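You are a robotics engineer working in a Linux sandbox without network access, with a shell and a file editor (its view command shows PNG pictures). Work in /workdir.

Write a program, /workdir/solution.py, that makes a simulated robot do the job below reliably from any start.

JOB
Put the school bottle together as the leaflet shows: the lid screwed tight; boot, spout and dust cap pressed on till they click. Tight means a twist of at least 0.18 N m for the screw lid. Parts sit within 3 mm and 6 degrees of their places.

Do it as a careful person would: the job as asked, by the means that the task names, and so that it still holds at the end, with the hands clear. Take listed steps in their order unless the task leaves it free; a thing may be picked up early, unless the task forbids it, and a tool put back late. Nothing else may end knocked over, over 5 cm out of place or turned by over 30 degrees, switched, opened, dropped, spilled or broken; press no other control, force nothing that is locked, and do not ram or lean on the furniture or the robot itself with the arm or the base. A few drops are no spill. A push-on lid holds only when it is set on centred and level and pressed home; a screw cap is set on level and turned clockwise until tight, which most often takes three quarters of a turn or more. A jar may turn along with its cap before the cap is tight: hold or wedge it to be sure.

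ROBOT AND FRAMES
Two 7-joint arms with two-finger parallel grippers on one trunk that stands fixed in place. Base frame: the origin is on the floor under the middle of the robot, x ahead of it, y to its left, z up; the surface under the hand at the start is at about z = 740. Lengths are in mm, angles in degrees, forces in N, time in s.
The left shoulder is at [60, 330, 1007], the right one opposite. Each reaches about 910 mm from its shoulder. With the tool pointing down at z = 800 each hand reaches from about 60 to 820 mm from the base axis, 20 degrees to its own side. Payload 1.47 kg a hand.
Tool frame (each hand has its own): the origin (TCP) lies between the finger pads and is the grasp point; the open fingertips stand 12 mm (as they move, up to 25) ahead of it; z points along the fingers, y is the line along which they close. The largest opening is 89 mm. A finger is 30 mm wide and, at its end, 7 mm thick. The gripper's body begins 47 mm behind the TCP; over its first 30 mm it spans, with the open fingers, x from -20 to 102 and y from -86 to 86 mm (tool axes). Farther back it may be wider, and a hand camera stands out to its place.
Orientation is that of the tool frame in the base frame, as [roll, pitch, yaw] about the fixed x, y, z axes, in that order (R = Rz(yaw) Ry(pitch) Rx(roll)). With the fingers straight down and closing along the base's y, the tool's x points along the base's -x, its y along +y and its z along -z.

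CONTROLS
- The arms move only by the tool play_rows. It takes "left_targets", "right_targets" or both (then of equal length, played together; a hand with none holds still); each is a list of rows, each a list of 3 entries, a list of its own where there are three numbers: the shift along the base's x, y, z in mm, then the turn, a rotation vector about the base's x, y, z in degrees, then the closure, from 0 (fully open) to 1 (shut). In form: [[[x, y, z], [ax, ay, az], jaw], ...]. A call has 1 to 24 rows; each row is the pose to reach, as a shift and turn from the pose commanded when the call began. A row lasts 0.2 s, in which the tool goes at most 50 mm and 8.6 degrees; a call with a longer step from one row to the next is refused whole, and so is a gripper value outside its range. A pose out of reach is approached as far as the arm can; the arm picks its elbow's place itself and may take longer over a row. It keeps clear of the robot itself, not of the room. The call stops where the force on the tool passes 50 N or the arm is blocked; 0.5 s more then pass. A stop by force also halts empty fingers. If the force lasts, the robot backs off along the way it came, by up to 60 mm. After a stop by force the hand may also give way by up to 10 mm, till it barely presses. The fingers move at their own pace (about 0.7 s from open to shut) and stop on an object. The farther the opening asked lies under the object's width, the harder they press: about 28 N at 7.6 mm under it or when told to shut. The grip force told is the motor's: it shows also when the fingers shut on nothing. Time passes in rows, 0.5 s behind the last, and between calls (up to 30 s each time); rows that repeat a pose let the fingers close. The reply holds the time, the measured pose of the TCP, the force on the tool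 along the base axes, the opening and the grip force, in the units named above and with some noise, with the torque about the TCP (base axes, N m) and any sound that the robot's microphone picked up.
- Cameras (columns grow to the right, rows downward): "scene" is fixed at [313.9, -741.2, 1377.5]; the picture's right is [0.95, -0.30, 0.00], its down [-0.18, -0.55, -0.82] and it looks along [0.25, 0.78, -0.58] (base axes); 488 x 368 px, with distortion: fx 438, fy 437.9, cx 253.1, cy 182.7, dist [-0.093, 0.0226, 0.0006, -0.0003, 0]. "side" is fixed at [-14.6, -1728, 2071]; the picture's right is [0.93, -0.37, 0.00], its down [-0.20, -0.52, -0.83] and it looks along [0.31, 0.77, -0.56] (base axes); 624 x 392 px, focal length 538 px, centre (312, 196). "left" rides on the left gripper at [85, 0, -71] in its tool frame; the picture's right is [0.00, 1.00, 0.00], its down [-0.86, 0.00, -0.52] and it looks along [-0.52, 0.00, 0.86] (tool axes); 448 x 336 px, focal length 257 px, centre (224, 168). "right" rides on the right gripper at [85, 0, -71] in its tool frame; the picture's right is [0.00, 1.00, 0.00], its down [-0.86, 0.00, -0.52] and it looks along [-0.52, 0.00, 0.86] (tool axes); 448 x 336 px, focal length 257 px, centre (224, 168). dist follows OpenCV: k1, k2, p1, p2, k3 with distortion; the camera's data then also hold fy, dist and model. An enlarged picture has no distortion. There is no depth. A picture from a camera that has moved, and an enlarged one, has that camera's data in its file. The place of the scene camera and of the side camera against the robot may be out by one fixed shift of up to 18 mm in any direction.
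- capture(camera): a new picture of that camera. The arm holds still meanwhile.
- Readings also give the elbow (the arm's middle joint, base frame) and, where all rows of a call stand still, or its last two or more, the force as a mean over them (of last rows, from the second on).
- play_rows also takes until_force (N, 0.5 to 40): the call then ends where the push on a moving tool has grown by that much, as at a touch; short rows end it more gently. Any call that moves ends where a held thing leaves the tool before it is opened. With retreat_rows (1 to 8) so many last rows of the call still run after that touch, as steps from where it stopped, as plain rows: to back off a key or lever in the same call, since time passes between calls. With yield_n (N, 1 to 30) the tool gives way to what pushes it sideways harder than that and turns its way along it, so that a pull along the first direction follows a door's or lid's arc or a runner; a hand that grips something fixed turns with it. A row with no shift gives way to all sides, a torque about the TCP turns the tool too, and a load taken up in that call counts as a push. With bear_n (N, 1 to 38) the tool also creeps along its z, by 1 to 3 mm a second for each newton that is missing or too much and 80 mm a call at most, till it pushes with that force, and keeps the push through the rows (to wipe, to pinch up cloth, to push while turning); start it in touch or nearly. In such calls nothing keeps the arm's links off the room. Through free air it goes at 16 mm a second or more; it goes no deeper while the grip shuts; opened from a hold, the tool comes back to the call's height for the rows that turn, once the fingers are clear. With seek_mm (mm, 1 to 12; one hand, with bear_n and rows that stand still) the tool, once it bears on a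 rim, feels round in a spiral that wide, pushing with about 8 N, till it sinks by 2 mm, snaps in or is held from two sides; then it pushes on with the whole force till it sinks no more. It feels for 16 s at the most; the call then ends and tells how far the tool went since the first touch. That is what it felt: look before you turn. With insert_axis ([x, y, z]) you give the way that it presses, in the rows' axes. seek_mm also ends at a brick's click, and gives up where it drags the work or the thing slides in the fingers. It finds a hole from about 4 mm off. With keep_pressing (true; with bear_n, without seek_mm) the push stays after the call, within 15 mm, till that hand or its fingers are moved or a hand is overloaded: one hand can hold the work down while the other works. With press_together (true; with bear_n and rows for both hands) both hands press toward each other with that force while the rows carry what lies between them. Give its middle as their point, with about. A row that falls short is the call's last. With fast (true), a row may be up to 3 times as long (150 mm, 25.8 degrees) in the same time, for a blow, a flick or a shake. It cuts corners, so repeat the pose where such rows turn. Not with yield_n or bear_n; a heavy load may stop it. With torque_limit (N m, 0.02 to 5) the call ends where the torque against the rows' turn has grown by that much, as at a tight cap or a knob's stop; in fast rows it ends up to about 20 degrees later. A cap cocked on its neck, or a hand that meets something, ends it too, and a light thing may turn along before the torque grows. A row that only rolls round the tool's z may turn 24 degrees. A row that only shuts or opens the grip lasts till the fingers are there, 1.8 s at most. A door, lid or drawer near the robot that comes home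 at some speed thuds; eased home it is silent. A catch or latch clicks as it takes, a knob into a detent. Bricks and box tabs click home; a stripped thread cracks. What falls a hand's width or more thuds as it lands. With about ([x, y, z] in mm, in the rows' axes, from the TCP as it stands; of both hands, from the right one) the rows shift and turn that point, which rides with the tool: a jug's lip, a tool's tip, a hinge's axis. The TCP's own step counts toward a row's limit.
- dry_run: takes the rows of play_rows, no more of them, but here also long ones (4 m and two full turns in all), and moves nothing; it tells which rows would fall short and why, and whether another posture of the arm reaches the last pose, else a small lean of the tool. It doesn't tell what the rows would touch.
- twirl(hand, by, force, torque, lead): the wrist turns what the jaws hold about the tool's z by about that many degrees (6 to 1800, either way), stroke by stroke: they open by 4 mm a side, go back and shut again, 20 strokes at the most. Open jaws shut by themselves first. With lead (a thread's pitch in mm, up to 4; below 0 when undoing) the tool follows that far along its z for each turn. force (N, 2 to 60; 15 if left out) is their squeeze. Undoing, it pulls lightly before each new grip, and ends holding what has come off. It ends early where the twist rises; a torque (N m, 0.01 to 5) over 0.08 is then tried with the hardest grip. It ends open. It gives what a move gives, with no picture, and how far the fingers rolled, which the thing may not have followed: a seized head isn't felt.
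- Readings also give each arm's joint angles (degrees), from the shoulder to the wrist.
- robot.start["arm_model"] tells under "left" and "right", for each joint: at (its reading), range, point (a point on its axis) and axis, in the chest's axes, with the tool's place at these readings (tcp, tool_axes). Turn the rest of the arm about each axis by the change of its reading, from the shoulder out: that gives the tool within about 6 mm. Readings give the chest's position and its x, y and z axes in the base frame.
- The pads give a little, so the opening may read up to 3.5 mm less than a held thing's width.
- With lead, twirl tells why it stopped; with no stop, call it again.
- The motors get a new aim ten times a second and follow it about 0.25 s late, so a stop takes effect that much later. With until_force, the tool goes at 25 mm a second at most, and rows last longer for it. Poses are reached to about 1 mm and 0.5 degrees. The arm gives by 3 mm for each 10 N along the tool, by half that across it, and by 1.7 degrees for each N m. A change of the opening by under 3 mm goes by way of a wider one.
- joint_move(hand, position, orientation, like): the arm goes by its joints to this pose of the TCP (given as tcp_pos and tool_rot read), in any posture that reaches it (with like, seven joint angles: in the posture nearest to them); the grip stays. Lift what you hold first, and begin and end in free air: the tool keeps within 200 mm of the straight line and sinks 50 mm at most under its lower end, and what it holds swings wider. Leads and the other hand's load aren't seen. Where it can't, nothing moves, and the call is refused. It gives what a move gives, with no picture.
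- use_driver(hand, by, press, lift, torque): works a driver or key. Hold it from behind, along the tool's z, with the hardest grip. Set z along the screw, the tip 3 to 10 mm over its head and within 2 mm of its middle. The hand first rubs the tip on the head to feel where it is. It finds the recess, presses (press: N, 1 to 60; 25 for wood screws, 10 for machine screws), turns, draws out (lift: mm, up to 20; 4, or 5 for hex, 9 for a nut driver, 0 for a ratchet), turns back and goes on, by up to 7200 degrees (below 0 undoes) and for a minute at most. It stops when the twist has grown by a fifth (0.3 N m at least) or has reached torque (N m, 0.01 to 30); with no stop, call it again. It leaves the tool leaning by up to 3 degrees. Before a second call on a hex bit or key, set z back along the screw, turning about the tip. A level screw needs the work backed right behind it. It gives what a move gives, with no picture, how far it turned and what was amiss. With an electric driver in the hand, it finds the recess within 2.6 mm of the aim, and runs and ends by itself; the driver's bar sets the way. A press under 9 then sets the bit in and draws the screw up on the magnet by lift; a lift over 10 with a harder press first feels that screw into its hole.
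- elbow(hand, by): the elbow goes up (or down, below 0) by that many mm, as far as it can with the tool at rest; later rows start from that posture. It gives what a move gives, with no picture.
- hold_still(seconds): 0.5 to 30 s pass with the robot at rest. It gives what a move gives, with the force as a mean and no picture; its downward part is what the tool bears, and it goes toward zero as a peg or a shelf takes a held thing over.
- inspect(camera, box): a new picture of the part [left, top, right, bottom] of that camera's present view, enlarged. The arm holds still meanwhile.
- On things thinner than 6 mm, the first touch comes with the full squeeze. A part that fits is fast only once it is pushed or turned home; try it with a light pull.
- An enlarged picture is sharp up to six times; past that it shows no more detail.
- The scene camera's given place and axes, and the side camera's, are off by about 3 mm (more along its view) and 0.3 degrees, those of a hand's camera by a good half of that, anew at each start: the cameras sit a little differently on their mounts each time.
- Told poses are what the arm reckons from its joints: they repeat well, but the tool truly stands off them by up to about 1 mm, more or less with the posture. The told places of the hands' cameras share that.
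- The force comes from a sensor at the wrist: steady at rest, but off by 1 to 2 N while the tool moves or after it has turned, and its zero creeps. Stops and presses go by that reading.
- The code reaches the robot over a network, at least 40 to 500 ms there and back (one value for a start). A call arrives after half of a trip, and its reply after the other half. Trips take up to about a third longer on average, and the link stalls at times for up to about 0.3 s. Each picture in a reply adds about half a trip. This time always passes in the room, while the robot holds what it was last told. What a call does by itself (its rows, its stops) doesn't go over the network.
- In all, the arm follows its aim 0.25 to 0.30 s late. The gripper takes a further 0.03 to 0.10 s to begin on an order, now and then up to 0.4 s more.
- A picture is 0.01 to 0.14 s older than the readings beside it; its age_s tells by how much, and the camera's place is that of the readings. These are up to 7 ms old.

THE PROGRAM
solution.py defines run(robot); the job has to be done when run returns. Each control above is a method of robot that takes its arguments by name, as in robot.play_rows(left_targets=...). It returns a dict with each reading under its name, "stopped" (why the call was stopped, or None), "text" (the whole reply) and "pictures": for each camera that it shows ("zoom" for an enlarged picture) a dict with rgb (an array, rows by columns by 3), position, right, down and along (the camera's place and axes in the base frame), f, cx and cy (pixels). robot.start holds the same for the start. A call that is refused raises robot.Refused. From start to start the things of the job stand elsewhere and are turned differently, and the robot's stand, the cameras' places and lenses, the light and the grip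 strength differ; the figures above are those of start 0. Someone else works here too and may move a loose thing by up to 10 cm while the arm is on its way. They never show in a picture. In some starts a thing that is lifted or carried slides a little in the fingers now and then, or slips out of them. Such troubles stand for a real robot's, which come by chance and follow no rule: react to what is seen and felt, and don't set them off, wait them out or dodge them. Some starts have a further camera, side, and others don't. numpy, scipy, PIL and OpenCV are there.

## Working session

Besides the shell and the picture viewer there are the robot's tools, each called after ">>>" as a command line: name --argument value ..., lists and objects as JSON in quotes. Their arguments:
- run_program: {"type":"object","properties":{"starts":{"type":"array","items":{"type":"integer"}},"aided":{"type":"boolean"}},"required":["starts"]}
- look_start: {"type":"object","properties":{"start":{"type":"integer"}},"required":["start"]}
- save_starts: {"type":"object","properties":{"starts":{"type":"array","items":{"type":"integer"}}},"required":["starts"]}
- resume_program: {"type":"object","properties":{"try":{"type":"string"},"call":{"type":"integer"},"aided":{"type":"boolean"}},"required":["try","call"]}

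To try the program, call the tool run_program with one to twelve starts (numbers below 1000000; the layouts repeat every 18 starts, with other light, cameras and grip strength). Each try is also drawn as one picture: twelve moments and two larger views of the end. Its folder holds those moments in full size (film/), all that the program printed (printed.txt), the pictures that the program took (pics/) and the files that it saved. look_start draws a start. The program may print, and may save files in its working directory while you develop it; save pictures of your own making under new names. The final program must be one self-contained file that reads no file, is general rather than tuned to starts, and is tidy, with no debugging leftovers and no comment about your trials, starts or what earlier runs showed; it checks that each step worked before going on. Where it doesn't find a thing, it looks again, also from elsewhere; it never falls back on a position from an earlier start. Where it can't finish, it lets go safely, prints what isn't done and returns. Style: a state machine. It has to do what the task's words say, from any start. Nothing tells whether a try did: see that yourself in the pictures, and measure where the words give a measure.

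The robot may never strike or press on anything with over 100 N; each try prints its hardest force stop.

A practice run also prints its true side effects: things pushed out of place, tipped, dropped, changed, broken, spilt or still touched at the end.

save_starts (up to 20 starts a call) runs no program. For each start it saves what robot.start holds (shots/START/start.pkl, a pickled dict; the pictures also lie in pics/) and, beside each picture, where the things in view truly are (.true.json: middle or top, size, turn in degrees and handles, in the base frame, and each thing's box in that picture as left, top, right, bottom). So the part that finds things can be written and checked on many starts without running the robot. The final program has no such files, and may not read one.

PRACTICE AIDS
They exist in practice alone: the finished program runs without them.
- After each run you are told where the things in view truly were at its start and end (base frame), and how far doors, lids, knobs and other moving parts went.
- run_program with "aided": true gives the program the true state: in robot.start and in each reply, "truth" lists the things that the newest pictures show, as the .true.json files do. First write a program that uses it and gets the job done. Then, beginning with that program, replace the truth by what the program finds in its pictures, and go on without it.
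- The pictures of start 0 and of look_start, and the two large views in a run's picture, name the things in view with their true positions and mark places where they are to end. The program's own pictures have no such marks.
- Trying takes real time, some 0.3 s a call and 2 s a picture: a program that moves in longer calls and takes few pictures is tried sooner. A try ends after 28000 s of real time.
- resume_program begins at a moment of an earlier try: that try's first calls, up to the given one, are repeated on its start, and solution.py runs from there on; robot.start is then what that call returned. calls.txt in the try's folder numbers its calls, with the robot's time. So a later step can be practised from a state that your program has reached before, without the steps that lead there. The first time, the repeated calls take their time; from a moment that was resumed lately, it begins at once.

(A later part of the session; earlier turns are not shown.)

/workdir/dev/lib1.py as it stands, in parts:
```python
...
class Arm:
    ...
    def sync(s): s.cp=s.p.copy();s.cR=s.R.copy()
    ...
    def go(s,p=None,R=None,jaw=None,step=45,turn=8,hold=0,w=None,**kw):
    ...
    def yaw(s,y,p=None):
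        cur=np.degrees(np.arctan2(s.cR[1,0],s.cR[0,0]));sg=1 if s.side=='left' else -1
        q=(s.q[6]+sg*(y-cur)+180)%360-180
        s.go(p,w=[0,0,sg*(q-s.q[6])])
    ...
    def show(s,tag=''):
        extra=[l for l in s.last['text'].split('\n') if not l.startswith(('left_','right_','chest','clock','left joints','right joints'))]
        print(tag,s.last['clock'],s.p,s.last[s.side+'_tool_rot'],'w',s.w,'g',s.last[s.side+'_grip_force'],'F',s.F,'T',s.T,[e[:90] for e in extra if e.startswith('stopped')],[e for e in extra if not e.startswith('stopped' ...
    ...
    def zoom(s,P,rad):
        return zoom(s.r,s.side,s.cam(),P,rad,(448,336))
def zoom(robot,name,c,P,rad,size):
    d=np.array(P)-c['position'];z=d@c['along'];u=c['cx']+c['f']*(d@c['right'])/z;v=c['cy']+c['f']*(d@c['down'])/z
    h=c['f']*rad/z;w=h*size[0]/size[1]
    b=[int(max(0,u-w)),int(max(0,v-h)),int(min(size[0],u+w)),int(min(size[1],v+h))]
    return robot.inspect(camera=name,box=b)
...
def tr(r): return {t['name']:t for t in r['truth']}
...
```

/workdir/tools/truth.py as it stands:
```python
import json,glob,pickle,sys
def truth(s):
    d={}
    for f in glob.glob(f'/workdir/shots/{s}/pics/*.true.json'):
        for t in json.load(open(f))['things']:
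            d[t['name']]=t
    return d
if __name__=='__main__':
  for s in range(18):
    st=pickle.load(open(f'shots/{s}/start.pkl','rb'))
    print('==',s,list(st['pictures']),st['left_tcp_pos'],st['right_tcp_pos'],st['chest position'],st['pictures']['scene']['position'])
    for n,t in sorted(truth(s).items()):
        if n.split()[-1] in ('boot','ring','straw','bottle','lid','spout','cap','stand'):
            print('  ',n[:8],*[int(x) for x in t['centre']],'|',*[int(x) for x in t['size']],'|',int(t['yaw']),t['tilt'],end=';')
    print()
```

```bash
cd /workdir && cut -c1-480 runs/012_start7/printed.txt | head -110
```

```text
     school bottle 878.5 [491.6  42.2 878.3] 0.0 []
     school bottle 877.0 [491.7  42.1 876.7] -0.1 []
     school bottle 875.5 [492.   42.2 875.4] 0.1 []
     school bottle 874.0 [491.6  42.3 873.8] 0.0 []
     school bottle 872.5 [491.6  42.2 872.1] -0.1 []
     school bottle 871.0 [491.3  42.2 871. ] 0.0 []
     school bottle 869.5 [491.4  42.5 869.3] 0.0 []
     school bottle 868.0 [491.6  41.4 868.3] 0.9 []
     school bottle 866.5 [491.7  41.4 868.1] 3.0 []
     school bottle 865.0 [491.7  41.8 867.2] 5.2 ['heard: snap']
     school bottle 863.5 [491.9  41.7 867.2] 7.8 []
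     school bottle 862.0 [492.1  41.5 867.1] 9.7 []
     school bottle 860.5 [492.3  41.6 866.9] 13.0 []
pressed 23.7 [492.3  41.6 866.9] -90.1 w 56.1 [-2.2  2.9 12.3] -0.01 ttle (745.0, 154.0, 0) bot (745.0, 154.0, [492.0, 41.0]) []
     carry ring 894.0041926392064 [492.1  41.9 893.8] 0.3 []
     carry ring 892.5041926392064 [491.9  41.8 892.5] 0.1 []
     carry ring 891.0041926392064 [492.1  41.6 890.2] 0.0 []
     carry ring 889.5041926392064 [492.3  41.7 889.2] -0.1 []
     carry ring 888.0041926392064 [492.5  41.8 888.8] 1.6 []
     carry ring 886.5041926392064 [492.6  42.  888.8] 3.7 []
pressed 55.7 [492.6  42.  888.8] -90.0 w 52.7 [-3.2  2.1  4.4] 0.0 ring (867.0, -101.0, 2) bot (745.0, 154.0, [492.0, 43.0]) []
 72.8 [568.8  87.8 825. ] [180.0, -6.9, 126.0] w 27.9 g 0.1 F [ 0.5  0.2 -0.1] T [-0.02  0.02  0.01] ['stopped in row 2 (left hand): the force on the tool changed by as much as was asked; the c'] []
grip 74.0 [568.7  87.7 825.1] [180.0, -6.9, 126.0] w 0.0 g 21.6 F [ 0.  -0.1  0.1] T [ 0.02  0.01 -0.01] [] []
 92.7 [491.4  58.7 934.8] [-122.8, -90.0, -147.2] w 0.0 g 21.2 F [0.  0.  0.1] T [ 0.02 -0.01 -0.01] [] []
 95.5 [491.   57.3 913.9] [-124.8, -90.0, -145.3] w 0.0 g 21.6 F [ 0.   0.1 -0.2] T [-0.02  0.   -0.01] [] []
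   T drinking straw [608.0, 33.0, 753.0] -144.0 83 [716.0, 790.0]
   T school bottle [492.0, 43.0, 818.0] 154.0 0 [745.0, 891.0]
grip 113.2 [ 522.5 -116.8  782.4] [179.9, 0.0, -6.2] w 38.1 g 28.1 F [-3.7  3.4  1.2] T [-0.52 -0.56  0.  ] [] []
     sealing ring 923.1932808319702 [492.4  41.9 922.7] 0.0 []
     sealing ring 921.6932808319702 [492.   41.8 922.1] -0.1 []
     sealing ring 920.1932808319702 [491.9  41.7 920.9] 0.1 []
     sealing ring 918.6932808319702 [492.2  41.9 918.5] -0.2 []
     sealing ring 917.1932808319702 [492.   41.9 917.8] 0.1 []
     sealing ring 915.6932808319702 [492.1  41.8 916.1] 0.1 []
     sealing ring 914.1932808319702 [492.4  42.  915.8] 2.9 []
pressed 124.8 [492.4  42.  915.8] -5.9 w 37.2 [-4.   3.1  4. ] 0.0 ring (891.0, 95.0, 0) bot (745.0, 154.0, [492.0, 43.0]) []
grip 137.6 [682.  -73.1 769.5] [179.8, 0.0, 130.0] w 51.1 g 27.4 F [-1.   1.4  1.5] T [-0.19 -0.22 -0.02] [] []
     screw lid 918.8500179769864 [492.2  41.6 918.8] 0.7 []
     screw lid 917.3500179769864 [492.2  41.8 918.5] 1.9 []
     screw lid 915.8500179769864 [492.   42.  915.5] 0.4 []
     screw lid 914.3500179769864 [492.2  42.  914.9] 0.6 []
     screw lid 912.8500179769864 [492.2  42.3 913. ] 0.4 []
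     screw lid 911.3500179769864 [492.1  42.  912. ] 0.4 []
     screw lid 909.8500179769864 [492.2  42.2 911.9] 3.5 []
     screw lid 908.3500179769864 [492.3  42.5 911.9] 5.0 []
pressed 149.2 [492.3  42.5 911.9] 130.0 w 51.1 [-2.7  0.4  4.7] 0.0  lid (882.0, -71.0, 0) bot (745.0, 154.0, [492.0, 42.0]) []
set 152.1 [ 491.7   41.9 1000.2] 130.0 w 70.4 [-1.6  1.4  0.6] -0.01  lid (883.0, -70.0, 0) bot (745.0, 154.0, [492.0, 42.0]) []
pre 163.9 [466.   96.2 818.3] [-178.9, 60.7, 110.1] w 87.7 g 0.1 F [0.5 2.2 0.6] T [-0.05  0.11 -0.06] [] []
[27.3, 13.0, -14.6, 143.9, 107.7, 53.6, 27.6]
at 165.7 [486.8  39.8 818.1] [-178.6, 61.1, 110.4] w 87.7 g 0.0 F [0.4 1.8 0.4] T [-0.05  0.1  -0.03] [] []
[31.0, 17.8, -10.4, 136.8, 114.1, 49.9, 29.3]
hold 167.5 [487.   40.  819.5] [-178.8, 61.2, 110.4] w 55.5 g 27.5 F [1.2 2.4 3.1] T [-0.04  0.01 -0.04] [] []
held 167.5 [487.   40.  819.5] 110.4 w 55.5 [1.2 2.4 3.1] -0.04  lid (882.0, -72.0, 0) bot (745.0, 152.0, [487.0, 39.0]) []
twirl 216.9 [486.5  39.9 905.6] 48.4 w 64.8 [-3.4  3.5  1. ] -0.01  lid (875.0, -28.0, 0) bot (745.0, 144.0, [486.0, 41.0]) ['fingers rolled: 656.0', 'strokes: 6', 'stopped: the twist at the wrist rose to the torque asked for']
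 216.9 [486.5  39.9 819.7] [-179.0, 61.2, 110.0] w 54.9 g 25.1 F [0.8 1.3 4.2] T [-0.05 -0.01 -0.1 ] ['stopped: the twist at the wrist rose to the torque asked for'] ['fingers rolled: 656.0', 'strokes: 6']
[28.2, 21.4, 14.8, 100.3, -6.9, 58.5, -2.8]
regrip 218.7 [486.1  40.3 905.9] 48.4 w 50.5 [-4.   3.2  1.6] 0.03  lid (875.0, -28.0, 0) bot (745.0, 145.0, [486.0, 41.0]) []
tw 219.5 [486.   40.4 906. ] 47.9 w 50.5 [-3.1  3.4  0.8] 0.28  lid (875.0, -28.0, 0) bot (745.0, 144.0, [486.0, 41.0]) []
     L [-0.03 -0.05 -0.36] [1.3 1.8 4.1]
tw 220.4 [485.9  40.5 906. ] 47.1 w 50.5 [-3.4  3.3  1.2] 0.42  lid (875.0, -29.0, 0) bot (745.0, 144.0, [486.0, 41.0]) []
     L [ 0.01 -0.08 -0.54] [1.4 2.  4. ]
tw 221.2 [486.1  40.5 906. ] 46.5 w 50.5 [-3.1  4.5  0.7] 0.47  lid (875.0, -30.0, 0) bot (745.0, 144.0, [486.0, 41.0]) []
     L [ 0.02 -0.05 -0.55] [1.2 1.6 4.4]
tw 222.1 [486.   40.3 906. ] 45.4 w 50.5 [-3.3  3.8  0.9] 0.56  lid (875.0, -31.0, 0) bot (745.0, 143.0, [486.0, 41.0]) []
     L [-0.07 -0.02 -0.65] [1.6 2.1 4.3]
tw 222.9 [485.9  40.5 906. ] 44.5 w 50.5 [-3.4  3.4  0.9] 0.63  lid (875.0, -32.0, 0) bot (745.0, 143.0, [486.0, 41.0]) []
     L [-0.06 -0.07 -0.72] [1.8 2.1 4.1]
tw 223.8 [486.   40.6 906. ] 43.6 w 50.5 [-3.6  4.5  0.9] 0.65  lid (875.0, -32.0, 0) bot (745.0, 142.0, [486.0, 41.0]) []
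     L [ 0.02 -0.07 -0.73] [1.8 2.  4.4]
tw 224.6 [486.   40.4 906. ] 42.7 w 50.5 [-3.6  4.   1. ] 0.7  lid (875.0, -33.0, 0) bot (745.0, 142.0, [486.0, 41.0]) []
     L [-0.01 -0.04 -0.75] [1.8 1.8 4.4]
tw 225.5 [485.9  40.6 906. ] 41.9 w 50.5 [-4.2  5.1  1. ] 0.77  lid (875.0, -34.0, 0) bot (745.0, 142.0, [486.0, 41.0]) []
     L [ 0.04 -0.16 -0.76] [1.4 1.9 4.6]
tw 226.3 [486.4  40.8 906. ] 40.7 w 50.5 [-4.9  4.   1.2] 0.8  lid (875.0, -35.0, 0) bot (745.0, 141.0, [486.0, 42.0]) []
     L [-0.04 -0.02 -0.88] [3.  1.8 4.2]
tw 227.2 [485.8  40.3 906. ] 40.1 w 50.5 [-4.4  4.4  1. ] 0.83  lid (875.0, -35.0, 0) bot (745.0, 141.0, [486.0, 42.0]) []
     L [-0.01 -0.15 -0.88] [2.5 1.6 3.8]
   T screw lid [485.0, 42.0, 896.0] -34.0 0 [875.0, 916.0]
     drinking spout 946.9268158675434 [484.8  41.8 947.4] 0.3 []
     drinking spout 945.4268158675434 [484.3  42.  946.2] 0.1 []
     drinking spout 943.9268158675434 [484.3  41.9 945. ] 0.1 []
     drinking spout 942.4268158675434 [485.3  42.3 943. ] 0.3 []
     drinking spout 940.9268158675434 [485.3  42.1 941.9] 0.0 []
     drinking spout 939.4268158675434 [485.6  42.  941.5] 2.8 []
     drinking spout 937.9268158675434 [485.5  41.7 941.4] 4.6 []
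     drinking spout 936.4268158675434 [485.5  41.5 941.3] 5.9 []
     drinking spout 934.9268158675434 [486.   41.6 941.2] 8.8 []
     drinking spout 933.4268158675434 [486.3  41.4 941.2] 10.4 []
     drinking spout 931.9268158675434 [487.1  40.8 941.1] 12.8 []
     drinking spout 930.4268158675434 [487.1  40.5 941.1] 14.4 []
     drinking spout 928.9268158675434 [487.5  40.6 941.2] 15.9 []
pressed 267.9 [487.5  40.6 941.2] -90.4 w 0.0 [-0.9  3.3 16. ] 0.03 pout (740.0, 5.0, 0) bot (745.0, 142.0, [486.0, 41.0]) []
off 270.9 [ 485.1   42.4 1028.9] -90.5 w 40.0 [ 1.2  1.3 -0.3] 0.01 pout (740.0, 5.0, 0) bot (745.0, 142.0, [486.0, 41.0]) []
     dust cap 952.1745116699527 [484.7  41.9 953.1] 0.1 []
     dust cap 950.6745116699527 [484.5  41.9 950.7] 0.0 []
     dust cap 949.1745116699527 [484.6  41.7 949.9] 0.0 []
     dust cap 947.6745116699527 [484.5  42.  948.6] 0.1 []
     dust cap 946.1745116699527 [484.6  41.9 946.2] 0.3 []
     dust cap 944.6745116699527 [484.6  41.7 945.3] 0.5 []
     dust cap 943.1745116699527 [484.8  41.5 944.8] 1.9 []
     dust cap 941.6745116699527 [485.   41.2 944. ] 3.0 []
     dust cap 940.1745116699527 [484.8  41.7 941.1] 1.9 []
     dust cap 938.6745116699527 [485.1  41.2 940.9] 3.6 []
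     dust cap 937.1745116699527 [485.5  40.9 940.7] 5.5 []
     dust cap 935.6745116699527 [485.6  40.9 940.6] 7.3 []
     dust cap 934.1745116699527 [485.5  41.  940.5] 9.2 []
     dust cap 932.6745116699527 [486.   40.8 940.3] 10.7 []
     dust cap 931.1745116699527 [486.6  40.5 940.2] 11.8 []
     dust cap 929.6745116699527 [486.1  40.  939.7] 14.9 ['heard: snap']
     dust cap 928.1745116699527 [486.5  40.2 939.7] 16.8 []
```

View /workdir/runs/012_start7/film.png

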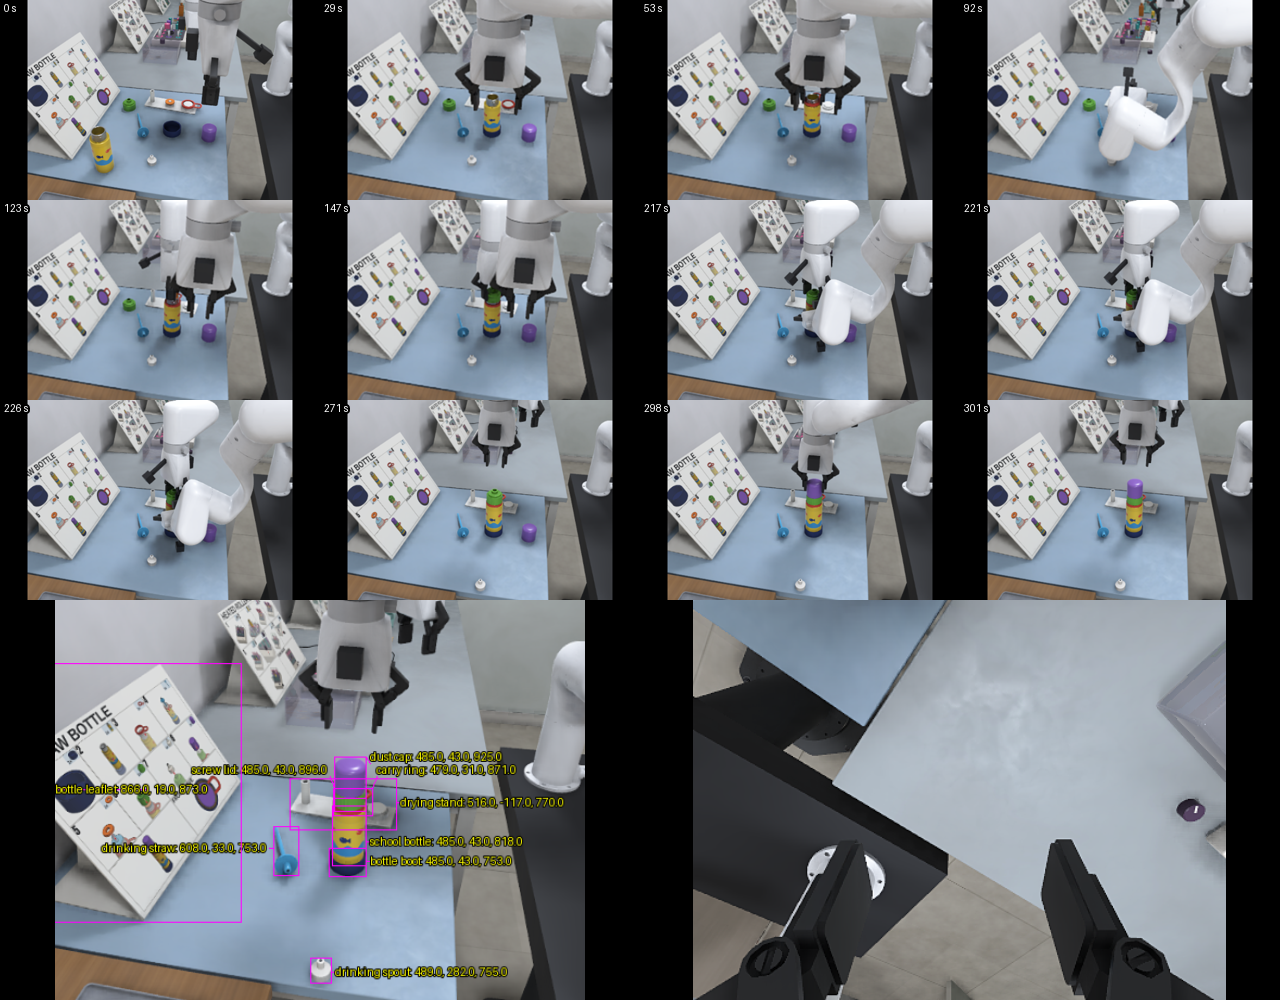

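```bash
cd /workdir && python3 - <<'EOF'
import sys;sys.path.insert(0,'tools')
from truth import truth
for s in range(18):
    T=truth(s);T.update(truth(s+18))
    l=T.get('bottle leaflet');parts=[t for n,t in T.items() if n in('bottle boot','carry ring','sealing ring','screw lid','drinking spout','dust cap','drinking straw','school bottle')]
    f=max(parts,key=lambda t:t['centre'][0])
    print(s,{k:l[k] for k in l if k not in('name','box')},f['name'],f['centre'])
    for n,t in T.items():
        c=t.get('centre') or t.get('top')
        if t not in parts and n not in('bottle leaflet','drying stand') and c and abs(c[1])<560 and 200<c[0]<900: print('      ',n,c,t.get('size'),t.get('yaw'))
EOF
cat tools/t2.py | head -60
```

```text
from S import *
import glob,pic
from scipy.optimize import least_squares
from scipy.sparse import lil_matrix
P0={'boot':[32,26,0.],'bottle':[26,2,28,122,27.5,121],'carry ring':[27,8,21.5,0.],'sealing ring':[19,4.5,7,0.],'lid':[25.8,25.5,21,31,10,41,25.8],'spout':[14,13,5,30,4,31],'dust cap':[25,43,23.5,46.5,20,48,25],'straw':[3.9,13,121,16,125,20.5,129,132.5,5.8,149,4.8,151],'mouth':[17,146]}
def mk(n,p):
    if n=='boot':return replace(BOOT,pieces=(drum(p[0],p[2],p[1]),))
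    if n=='bottle':return replace(BOTTLE,pieces=(((p[0],0),(p[2],p[1]),(p[2],p[5]),(p[4],p[3])),))
    if n=='mouth':return Shape('mouth',YELLOW,(((p[0],p[1]),),))
    if n=='carry ring':return replace(RING,pieces=(drum(p[0],p[3],p[1]),),bore=0)
    if n=='sealing ring':return replace(SEAL,pieces=(drum(p[0],p[3],p[1]),),bore=0)
    if n=='lid':return replace(LID,pieces=(((p[6],0),(p[0],p[1])),drum(p[2],25,p[3]),((p[4],31),(p[4],p[5]-1),(p[4]-1,p[5]))))
    if n=='spout':return replace(SPOUT,pieces=(drum(p[0],0,p[1]),((p[0]-.1,p[1]),(5.5,18)),((5.5,18),(p[2],p[3]),(p[4],p[5]))))
    if n=='dust cap':return replace(CAP,pieces=(((p[6],0),(p[0],p[1]),(p[2],p[3]),(p[4],p[5])),))
    if n=='straw':return replace(STRAW,pieces=(drum(p[0],0,121),((p[1],p[2]),(p[3],p[4]),(p[3],129)),drum(p[5],p[6],p[7]),((p[8],132),(p[8],p[9]),(p[10],p[11]))))
names=list(P0);x0=[];sg=[];idx={}
def add(k,v,s):
    if k not in idx: idx[k]=np.arange(len(x0),len(x0)+len(v));x0.extend(v);sg.extend(s)
    return idx[k]
for n in names:add(n,P0[n],[.7]*len(P0[n]))
sg[idx['boot'][0]]=.02;sg[idx['sealing ring'][0]]=.02;sg[idx['carry ring'][0]]=.02;sg[idx['boot'][2]]=.1;sg[idx['mouth'][1]]=.3
obs=[]
for f in sorted(glob.glob('/workdir/runs/011*/views.pkl')):
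    D=pickle.load(open(f,'rb'));tint={d[1]:View(d[3]).tint for d in D if d[0]=='wide'}
    for k,d in enumerate(D):
        if d[0] not in SH:continue
        sh=SH[d[0]];T=d[2];c=np.array(T['centre']);ax=UP
        if sh is STRAW:
            v=View(d[3],tint[d[1]])
            if (f,'h') not in idx:
                sc=[]
                for h in range(0,360,3):
                    a=unit(bearing(h)+[0,0,.13]);m=silhouette(v,sh,Pose(c-75.5*a,a));sc.append((v.likeness(SKY)*m).sum())
                idx[(f,'h')]=3*np.argmax(sc)
            ax=unit(bearing(idx[(f,'h')])+[0,0,.13]);c=c-75.5*ax
        else:c[2]=T['foot_top_z'][0]
        if sh is RING:c=c-14*bearing(T['yaw'])
        for n in [sh.name]+(['mouth'] if sh is BOTTLE else []):
            obs.append((n,View(d[3],tint[d[1]]),Pose(c,ax),add((f,d[1]),[0]*6,[2,2,3,.2,.2,.2]),add((f,sh.name),[0]*6,[2,2,.4]+([3]*3 if sh is STRAW else [.01]*3)),add((f,k),[0]*3,[.15]*3)))
for fn,n,c,side in (('006','boot',[509,-117],'r'),('037','bottle',[470,7],'l'),('033','bottle',[470,7],'l'),('033','mouth',[470,7],'l'),('042','lid',[651,-23],'l'),('047','spout',[733,138],'l'),('052','dust cap',[593,103],'l')):
    obs.append((n,View(pic.load(f'/workdir/runs/004_start0/pics/{fn}_zoom'),np.array([-.15,.11,5.1])),Pose(np.array(c+[740.]),UP),add(side,[0,2.5*(side=='l'),0,0,0,0],[3,3,3,.2,.2,.2]),add(('4',n.replace('mouth','bottle')),[0]*6,[.6,.6,.4,.01,.01,.01]),add(('4v',fn),[0]*3,[.3]*3)))
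x0=np.array(x0,float);sg=np.array(sg);x=x0.copy()
def setup(o,x):
    n,v,p,im,io,iv=o;v.remount(x[im]+np.r_[x[iv],0,0,0]);return mk(n,x[idx[n]]),loosened(p,75 if n=='straw' else 0)(x[io])
def sd(o,x,E):
    sh,p=setup(o,x);out=[]
    for pc in sh.pieces:
        px=o[1].project(circles(pc,p,120).reshape(-1,3));h=px[cv2.convexHull(px.astype(np.float32),returnPoints=False)[:,0]];e=np.roll(h,-1,0)-h;nn=unit(e[:,::-1]*[1,-1])
        out.append((E@nn.T-(h*nn).sum(1)).max(1))
    return np.min(out,0)
for it,reach in enumerate((25,14,8,4,3,3,3)):
    s2=sg.copy()
    if it<3:s2[:idx['mouth'][-1]+1]=.005
    H=np.diag(s2**-2);g=(x-x0)/s2**2;rms={}
    for o in obs:
        sh,p=setup(o,x);pts,nr=outline(o[1],sh,p);px=o[1].project(pts);off,ok=find_edges(o[1],sh.colour,px,nr,reach);E=(px+off[:,None]*nr)[ok]
        if len(E)<10:continue
        r=sd(o,x,E);I=np.concatenate([idx[o[0]],*o[3:]]);J=[]
        for i in I:
            y=x.copy();y[i]+=.02;J.append((sd(o,y,E)-r)/.02)Traceback (most recent call last):
  File "<stdin>", line 7, in <module>
TypeError: 'NoneType' object is not iterable
```

```bash
cd /workdir && python3 - <<'EOF'
import sys;sys.path.insert(0,'tools')
from truth import truth
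for s in range(18):
    T=truth(s);T.update(truth(s+18))
    l=T.get('bottle leaflet') or {};parts=[t for n,t in T.items() if n in('bottle boot','carry ring','sealing ring','screw lid','drinking spout','dust cap','drinking straw','school bottle')]
    f=max(parts,key=lambda t:t['centre'][0])
    print(s,{k:l[k] for k in l if k not in('name','box')},f['name'],f['centre'])
    for n,t in T.items():
        c=t.get('centre') or t.get('top')
        if t not in parts and n not in('bottle leaflet','drying stand') and c and abs(c[1])<560 and 200<c[0]<900: print('      ',n,c,t.get('size'),t.get('yaw'))
EOF
grep -rho "bottle leaflet middle[^;]*" runs/*/*.txt | head; ls runs/012_start7
```

```text
0 {} drinking spout [733.0, 138.0, 755.0]
       plait tassel [773.0, 322.0, 754.0] [68.0, 55.0, 18.0] -90.0
1 {} bottle boot [642.0, 37.0, 753.0]
2 {} drinking spout [743.0, 108.0, 755.0]
       plait tassel [723.0, 272.0, 754.0] [68.0, 55.0, 18.0] -90.0
       moon ornament [716.0, 350.0, 750.0] [29.0, 29.0, 11.0] -90.0
3 {} school bottle [606.0, -63.0, 813.0]
       plait tassel [723.0, 272.0, 754.0] [68.0, 55.0, 18.0] -90.0
       moon ornament [716.0, 350.0, 750.0] [29.0, 29.0, 11.0] -90.0
       jewellery tray [763.0, 305.0, 745.0] [185.0, 185.0, 11.0] -90.0
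4 {} school bottle [752.0, -250.0, 813.0]
       plait tassel [723.0, 322.0, 754.0] [68.0, 55.0, 18.0] -90.0
5 {} drinking spout [587.0, -41.0, 755.0]
6 {'centre': [883.0, 42.0, 873.0], 'size': [420.0, 193.0, 265.0], 'yaw': -84.0, 'tilt': 0, 'foot_top_z': [740.0, 1005.0]} screw lid [718.0, 15.0, 761.0]
7 {} screw lid [682.0, -73.0, 761.0]
8 {} dust cap [671.0, 53.0, 764.0]
9 {} bottle boot [626.0, -70.0, 753.0]
       plait tassel [673.0, 322.0, 754.0] [68.0, 55.0, 18.0] -90.0
10 {} screw lid [707.0, 202.0, 761.0]
11 {} school bottle [643.0, -45.0, 813.0]
       plait tassel [723.0, 372.0, 754.0] [68.0, 55.0, 18.0] -90.0
       moon ornament [716.0, 450.0, 750.0] [29.0, 29.0, 11.0] -90.0
       jewellery tray [763.0, 405.0, 745.0] [185.0, 185.0, 11.0] -90.0
       large head jewel [803.0, 365.0, 750.0] [50.0, 50.0, 11.0] -90.0
12 {} drinking straw [724.0, 42.0, 753.0]
13 {'centre': [847.0, -31.0, 873.0], 'size': [420.0, 193.0, 265.0], 'yaw': -86.0, 'tilt': 0, 'foot_top_z': [740.0, 1005.0]} bottle boot [623.0, -68.0, 753.0]
       plait tassel [673.0, 322.0, 754.0] [68.0, 55.0, 18.0] -90.0
       moon ornament [666.0, 400.0, 750.0] [29.0, 29.0, 11.0] -90.0
       jewellery tray [713.0, 355.0, 745.0] [185.0, 185.0, 11.0] -90.0
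       large head jewel [753.0, 315.0, 750.0] [50.0, 50.0, 11.0] -90.0
       medium medallion [758.0, 400.0, 750.0] [36.0, 36.0, 11.0] -90.0
14 {} drinking spout [700.0, 38.0, 755.0]
       plait tassel [723.0, 322.0, 754.0] [68.0, 55.0, 18.0] -90.0
15 {} dust cap [604.0, 40.0, 764.0]
       plait tassel [723.0, 322.0, 754.0] [68.0, 55.0, 18.0] -90.0
16 {'centre': [846.0, 58.0, 873.0], 'size': [420.0, 193.0, 265.0], 'yaw': -90.0, 'tilt': 0, 'foot_top_z': [740.0, 1005.0]} school bottle [688.0, 251.0, 813.0]
       plait tassel [673.0, 472.0, 754.0] [68.0, 55.0, 18.0] -90.0
       moon ornament [666.0, 550.0, 750.0] [29.0, 29.0, 11.0] -90.0
       jewellery tray [713.0, 505.0, 745.0] [185.0, 185.0, 11.0] -90.0
       large head jewel [753.0, 465.0, 750.0] [50.0, 50.0, 11.0] -90.0
       medium medallion [758.0, 550.0, 750.0] [36.0, 36.0, 11.0] -90.0
17 {} school bottle [683.0, 84.0, 813.0]
       plait tassel [723.0, 372.0, 754.0] [68.0, 55.0, 18.0] -90.0
calls.txt
film
film.png
pics
printed.txt
solution.py
```

```bash
cd /workdir && cat > dev/e9.py <<'EOF'
def run(robot):
    T=tr(robot.start);L=Arm(robot,'left');R=Arm(robot,'right');out=[]
    L.go([330,400,1080]);R.go([330,-400,1080])
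    for A,s in ((L,1),(R,-1)):
        for k,(p,y) in enumerate((([520,s*280,1100],s*90),([520,s*110,1100],-s*90))):
            A.sync();A.yaw(y,p);r=robot.capture(camera=A.side);T.update(tr(r));out.append(('wide',A.side,k,r['pictures'][A.side],A.p,A.R,A.w));A.show()
            for n,rad in (('drinking spout',34),('drinking straw',90),('school bottle',80)):
                if n in tr(r):
                    try: z=A.zoom(T[n]['centre'],rad);out.append((n,A.side,k,z['pictures']['zoom'],A.p,A.R,A.w))
                    except robot.Refused as e: print(e)
        A.go([330,s*400,1080])
    for c in ('scene','side'):T.update(tr(robot.capture(camera=c)))
    pickle.dump((T,out),open('survey.pkl','wb'))
EOF
cat dev/lib1.py dev/e9.py > solution.py
```

```text
(no output)
```

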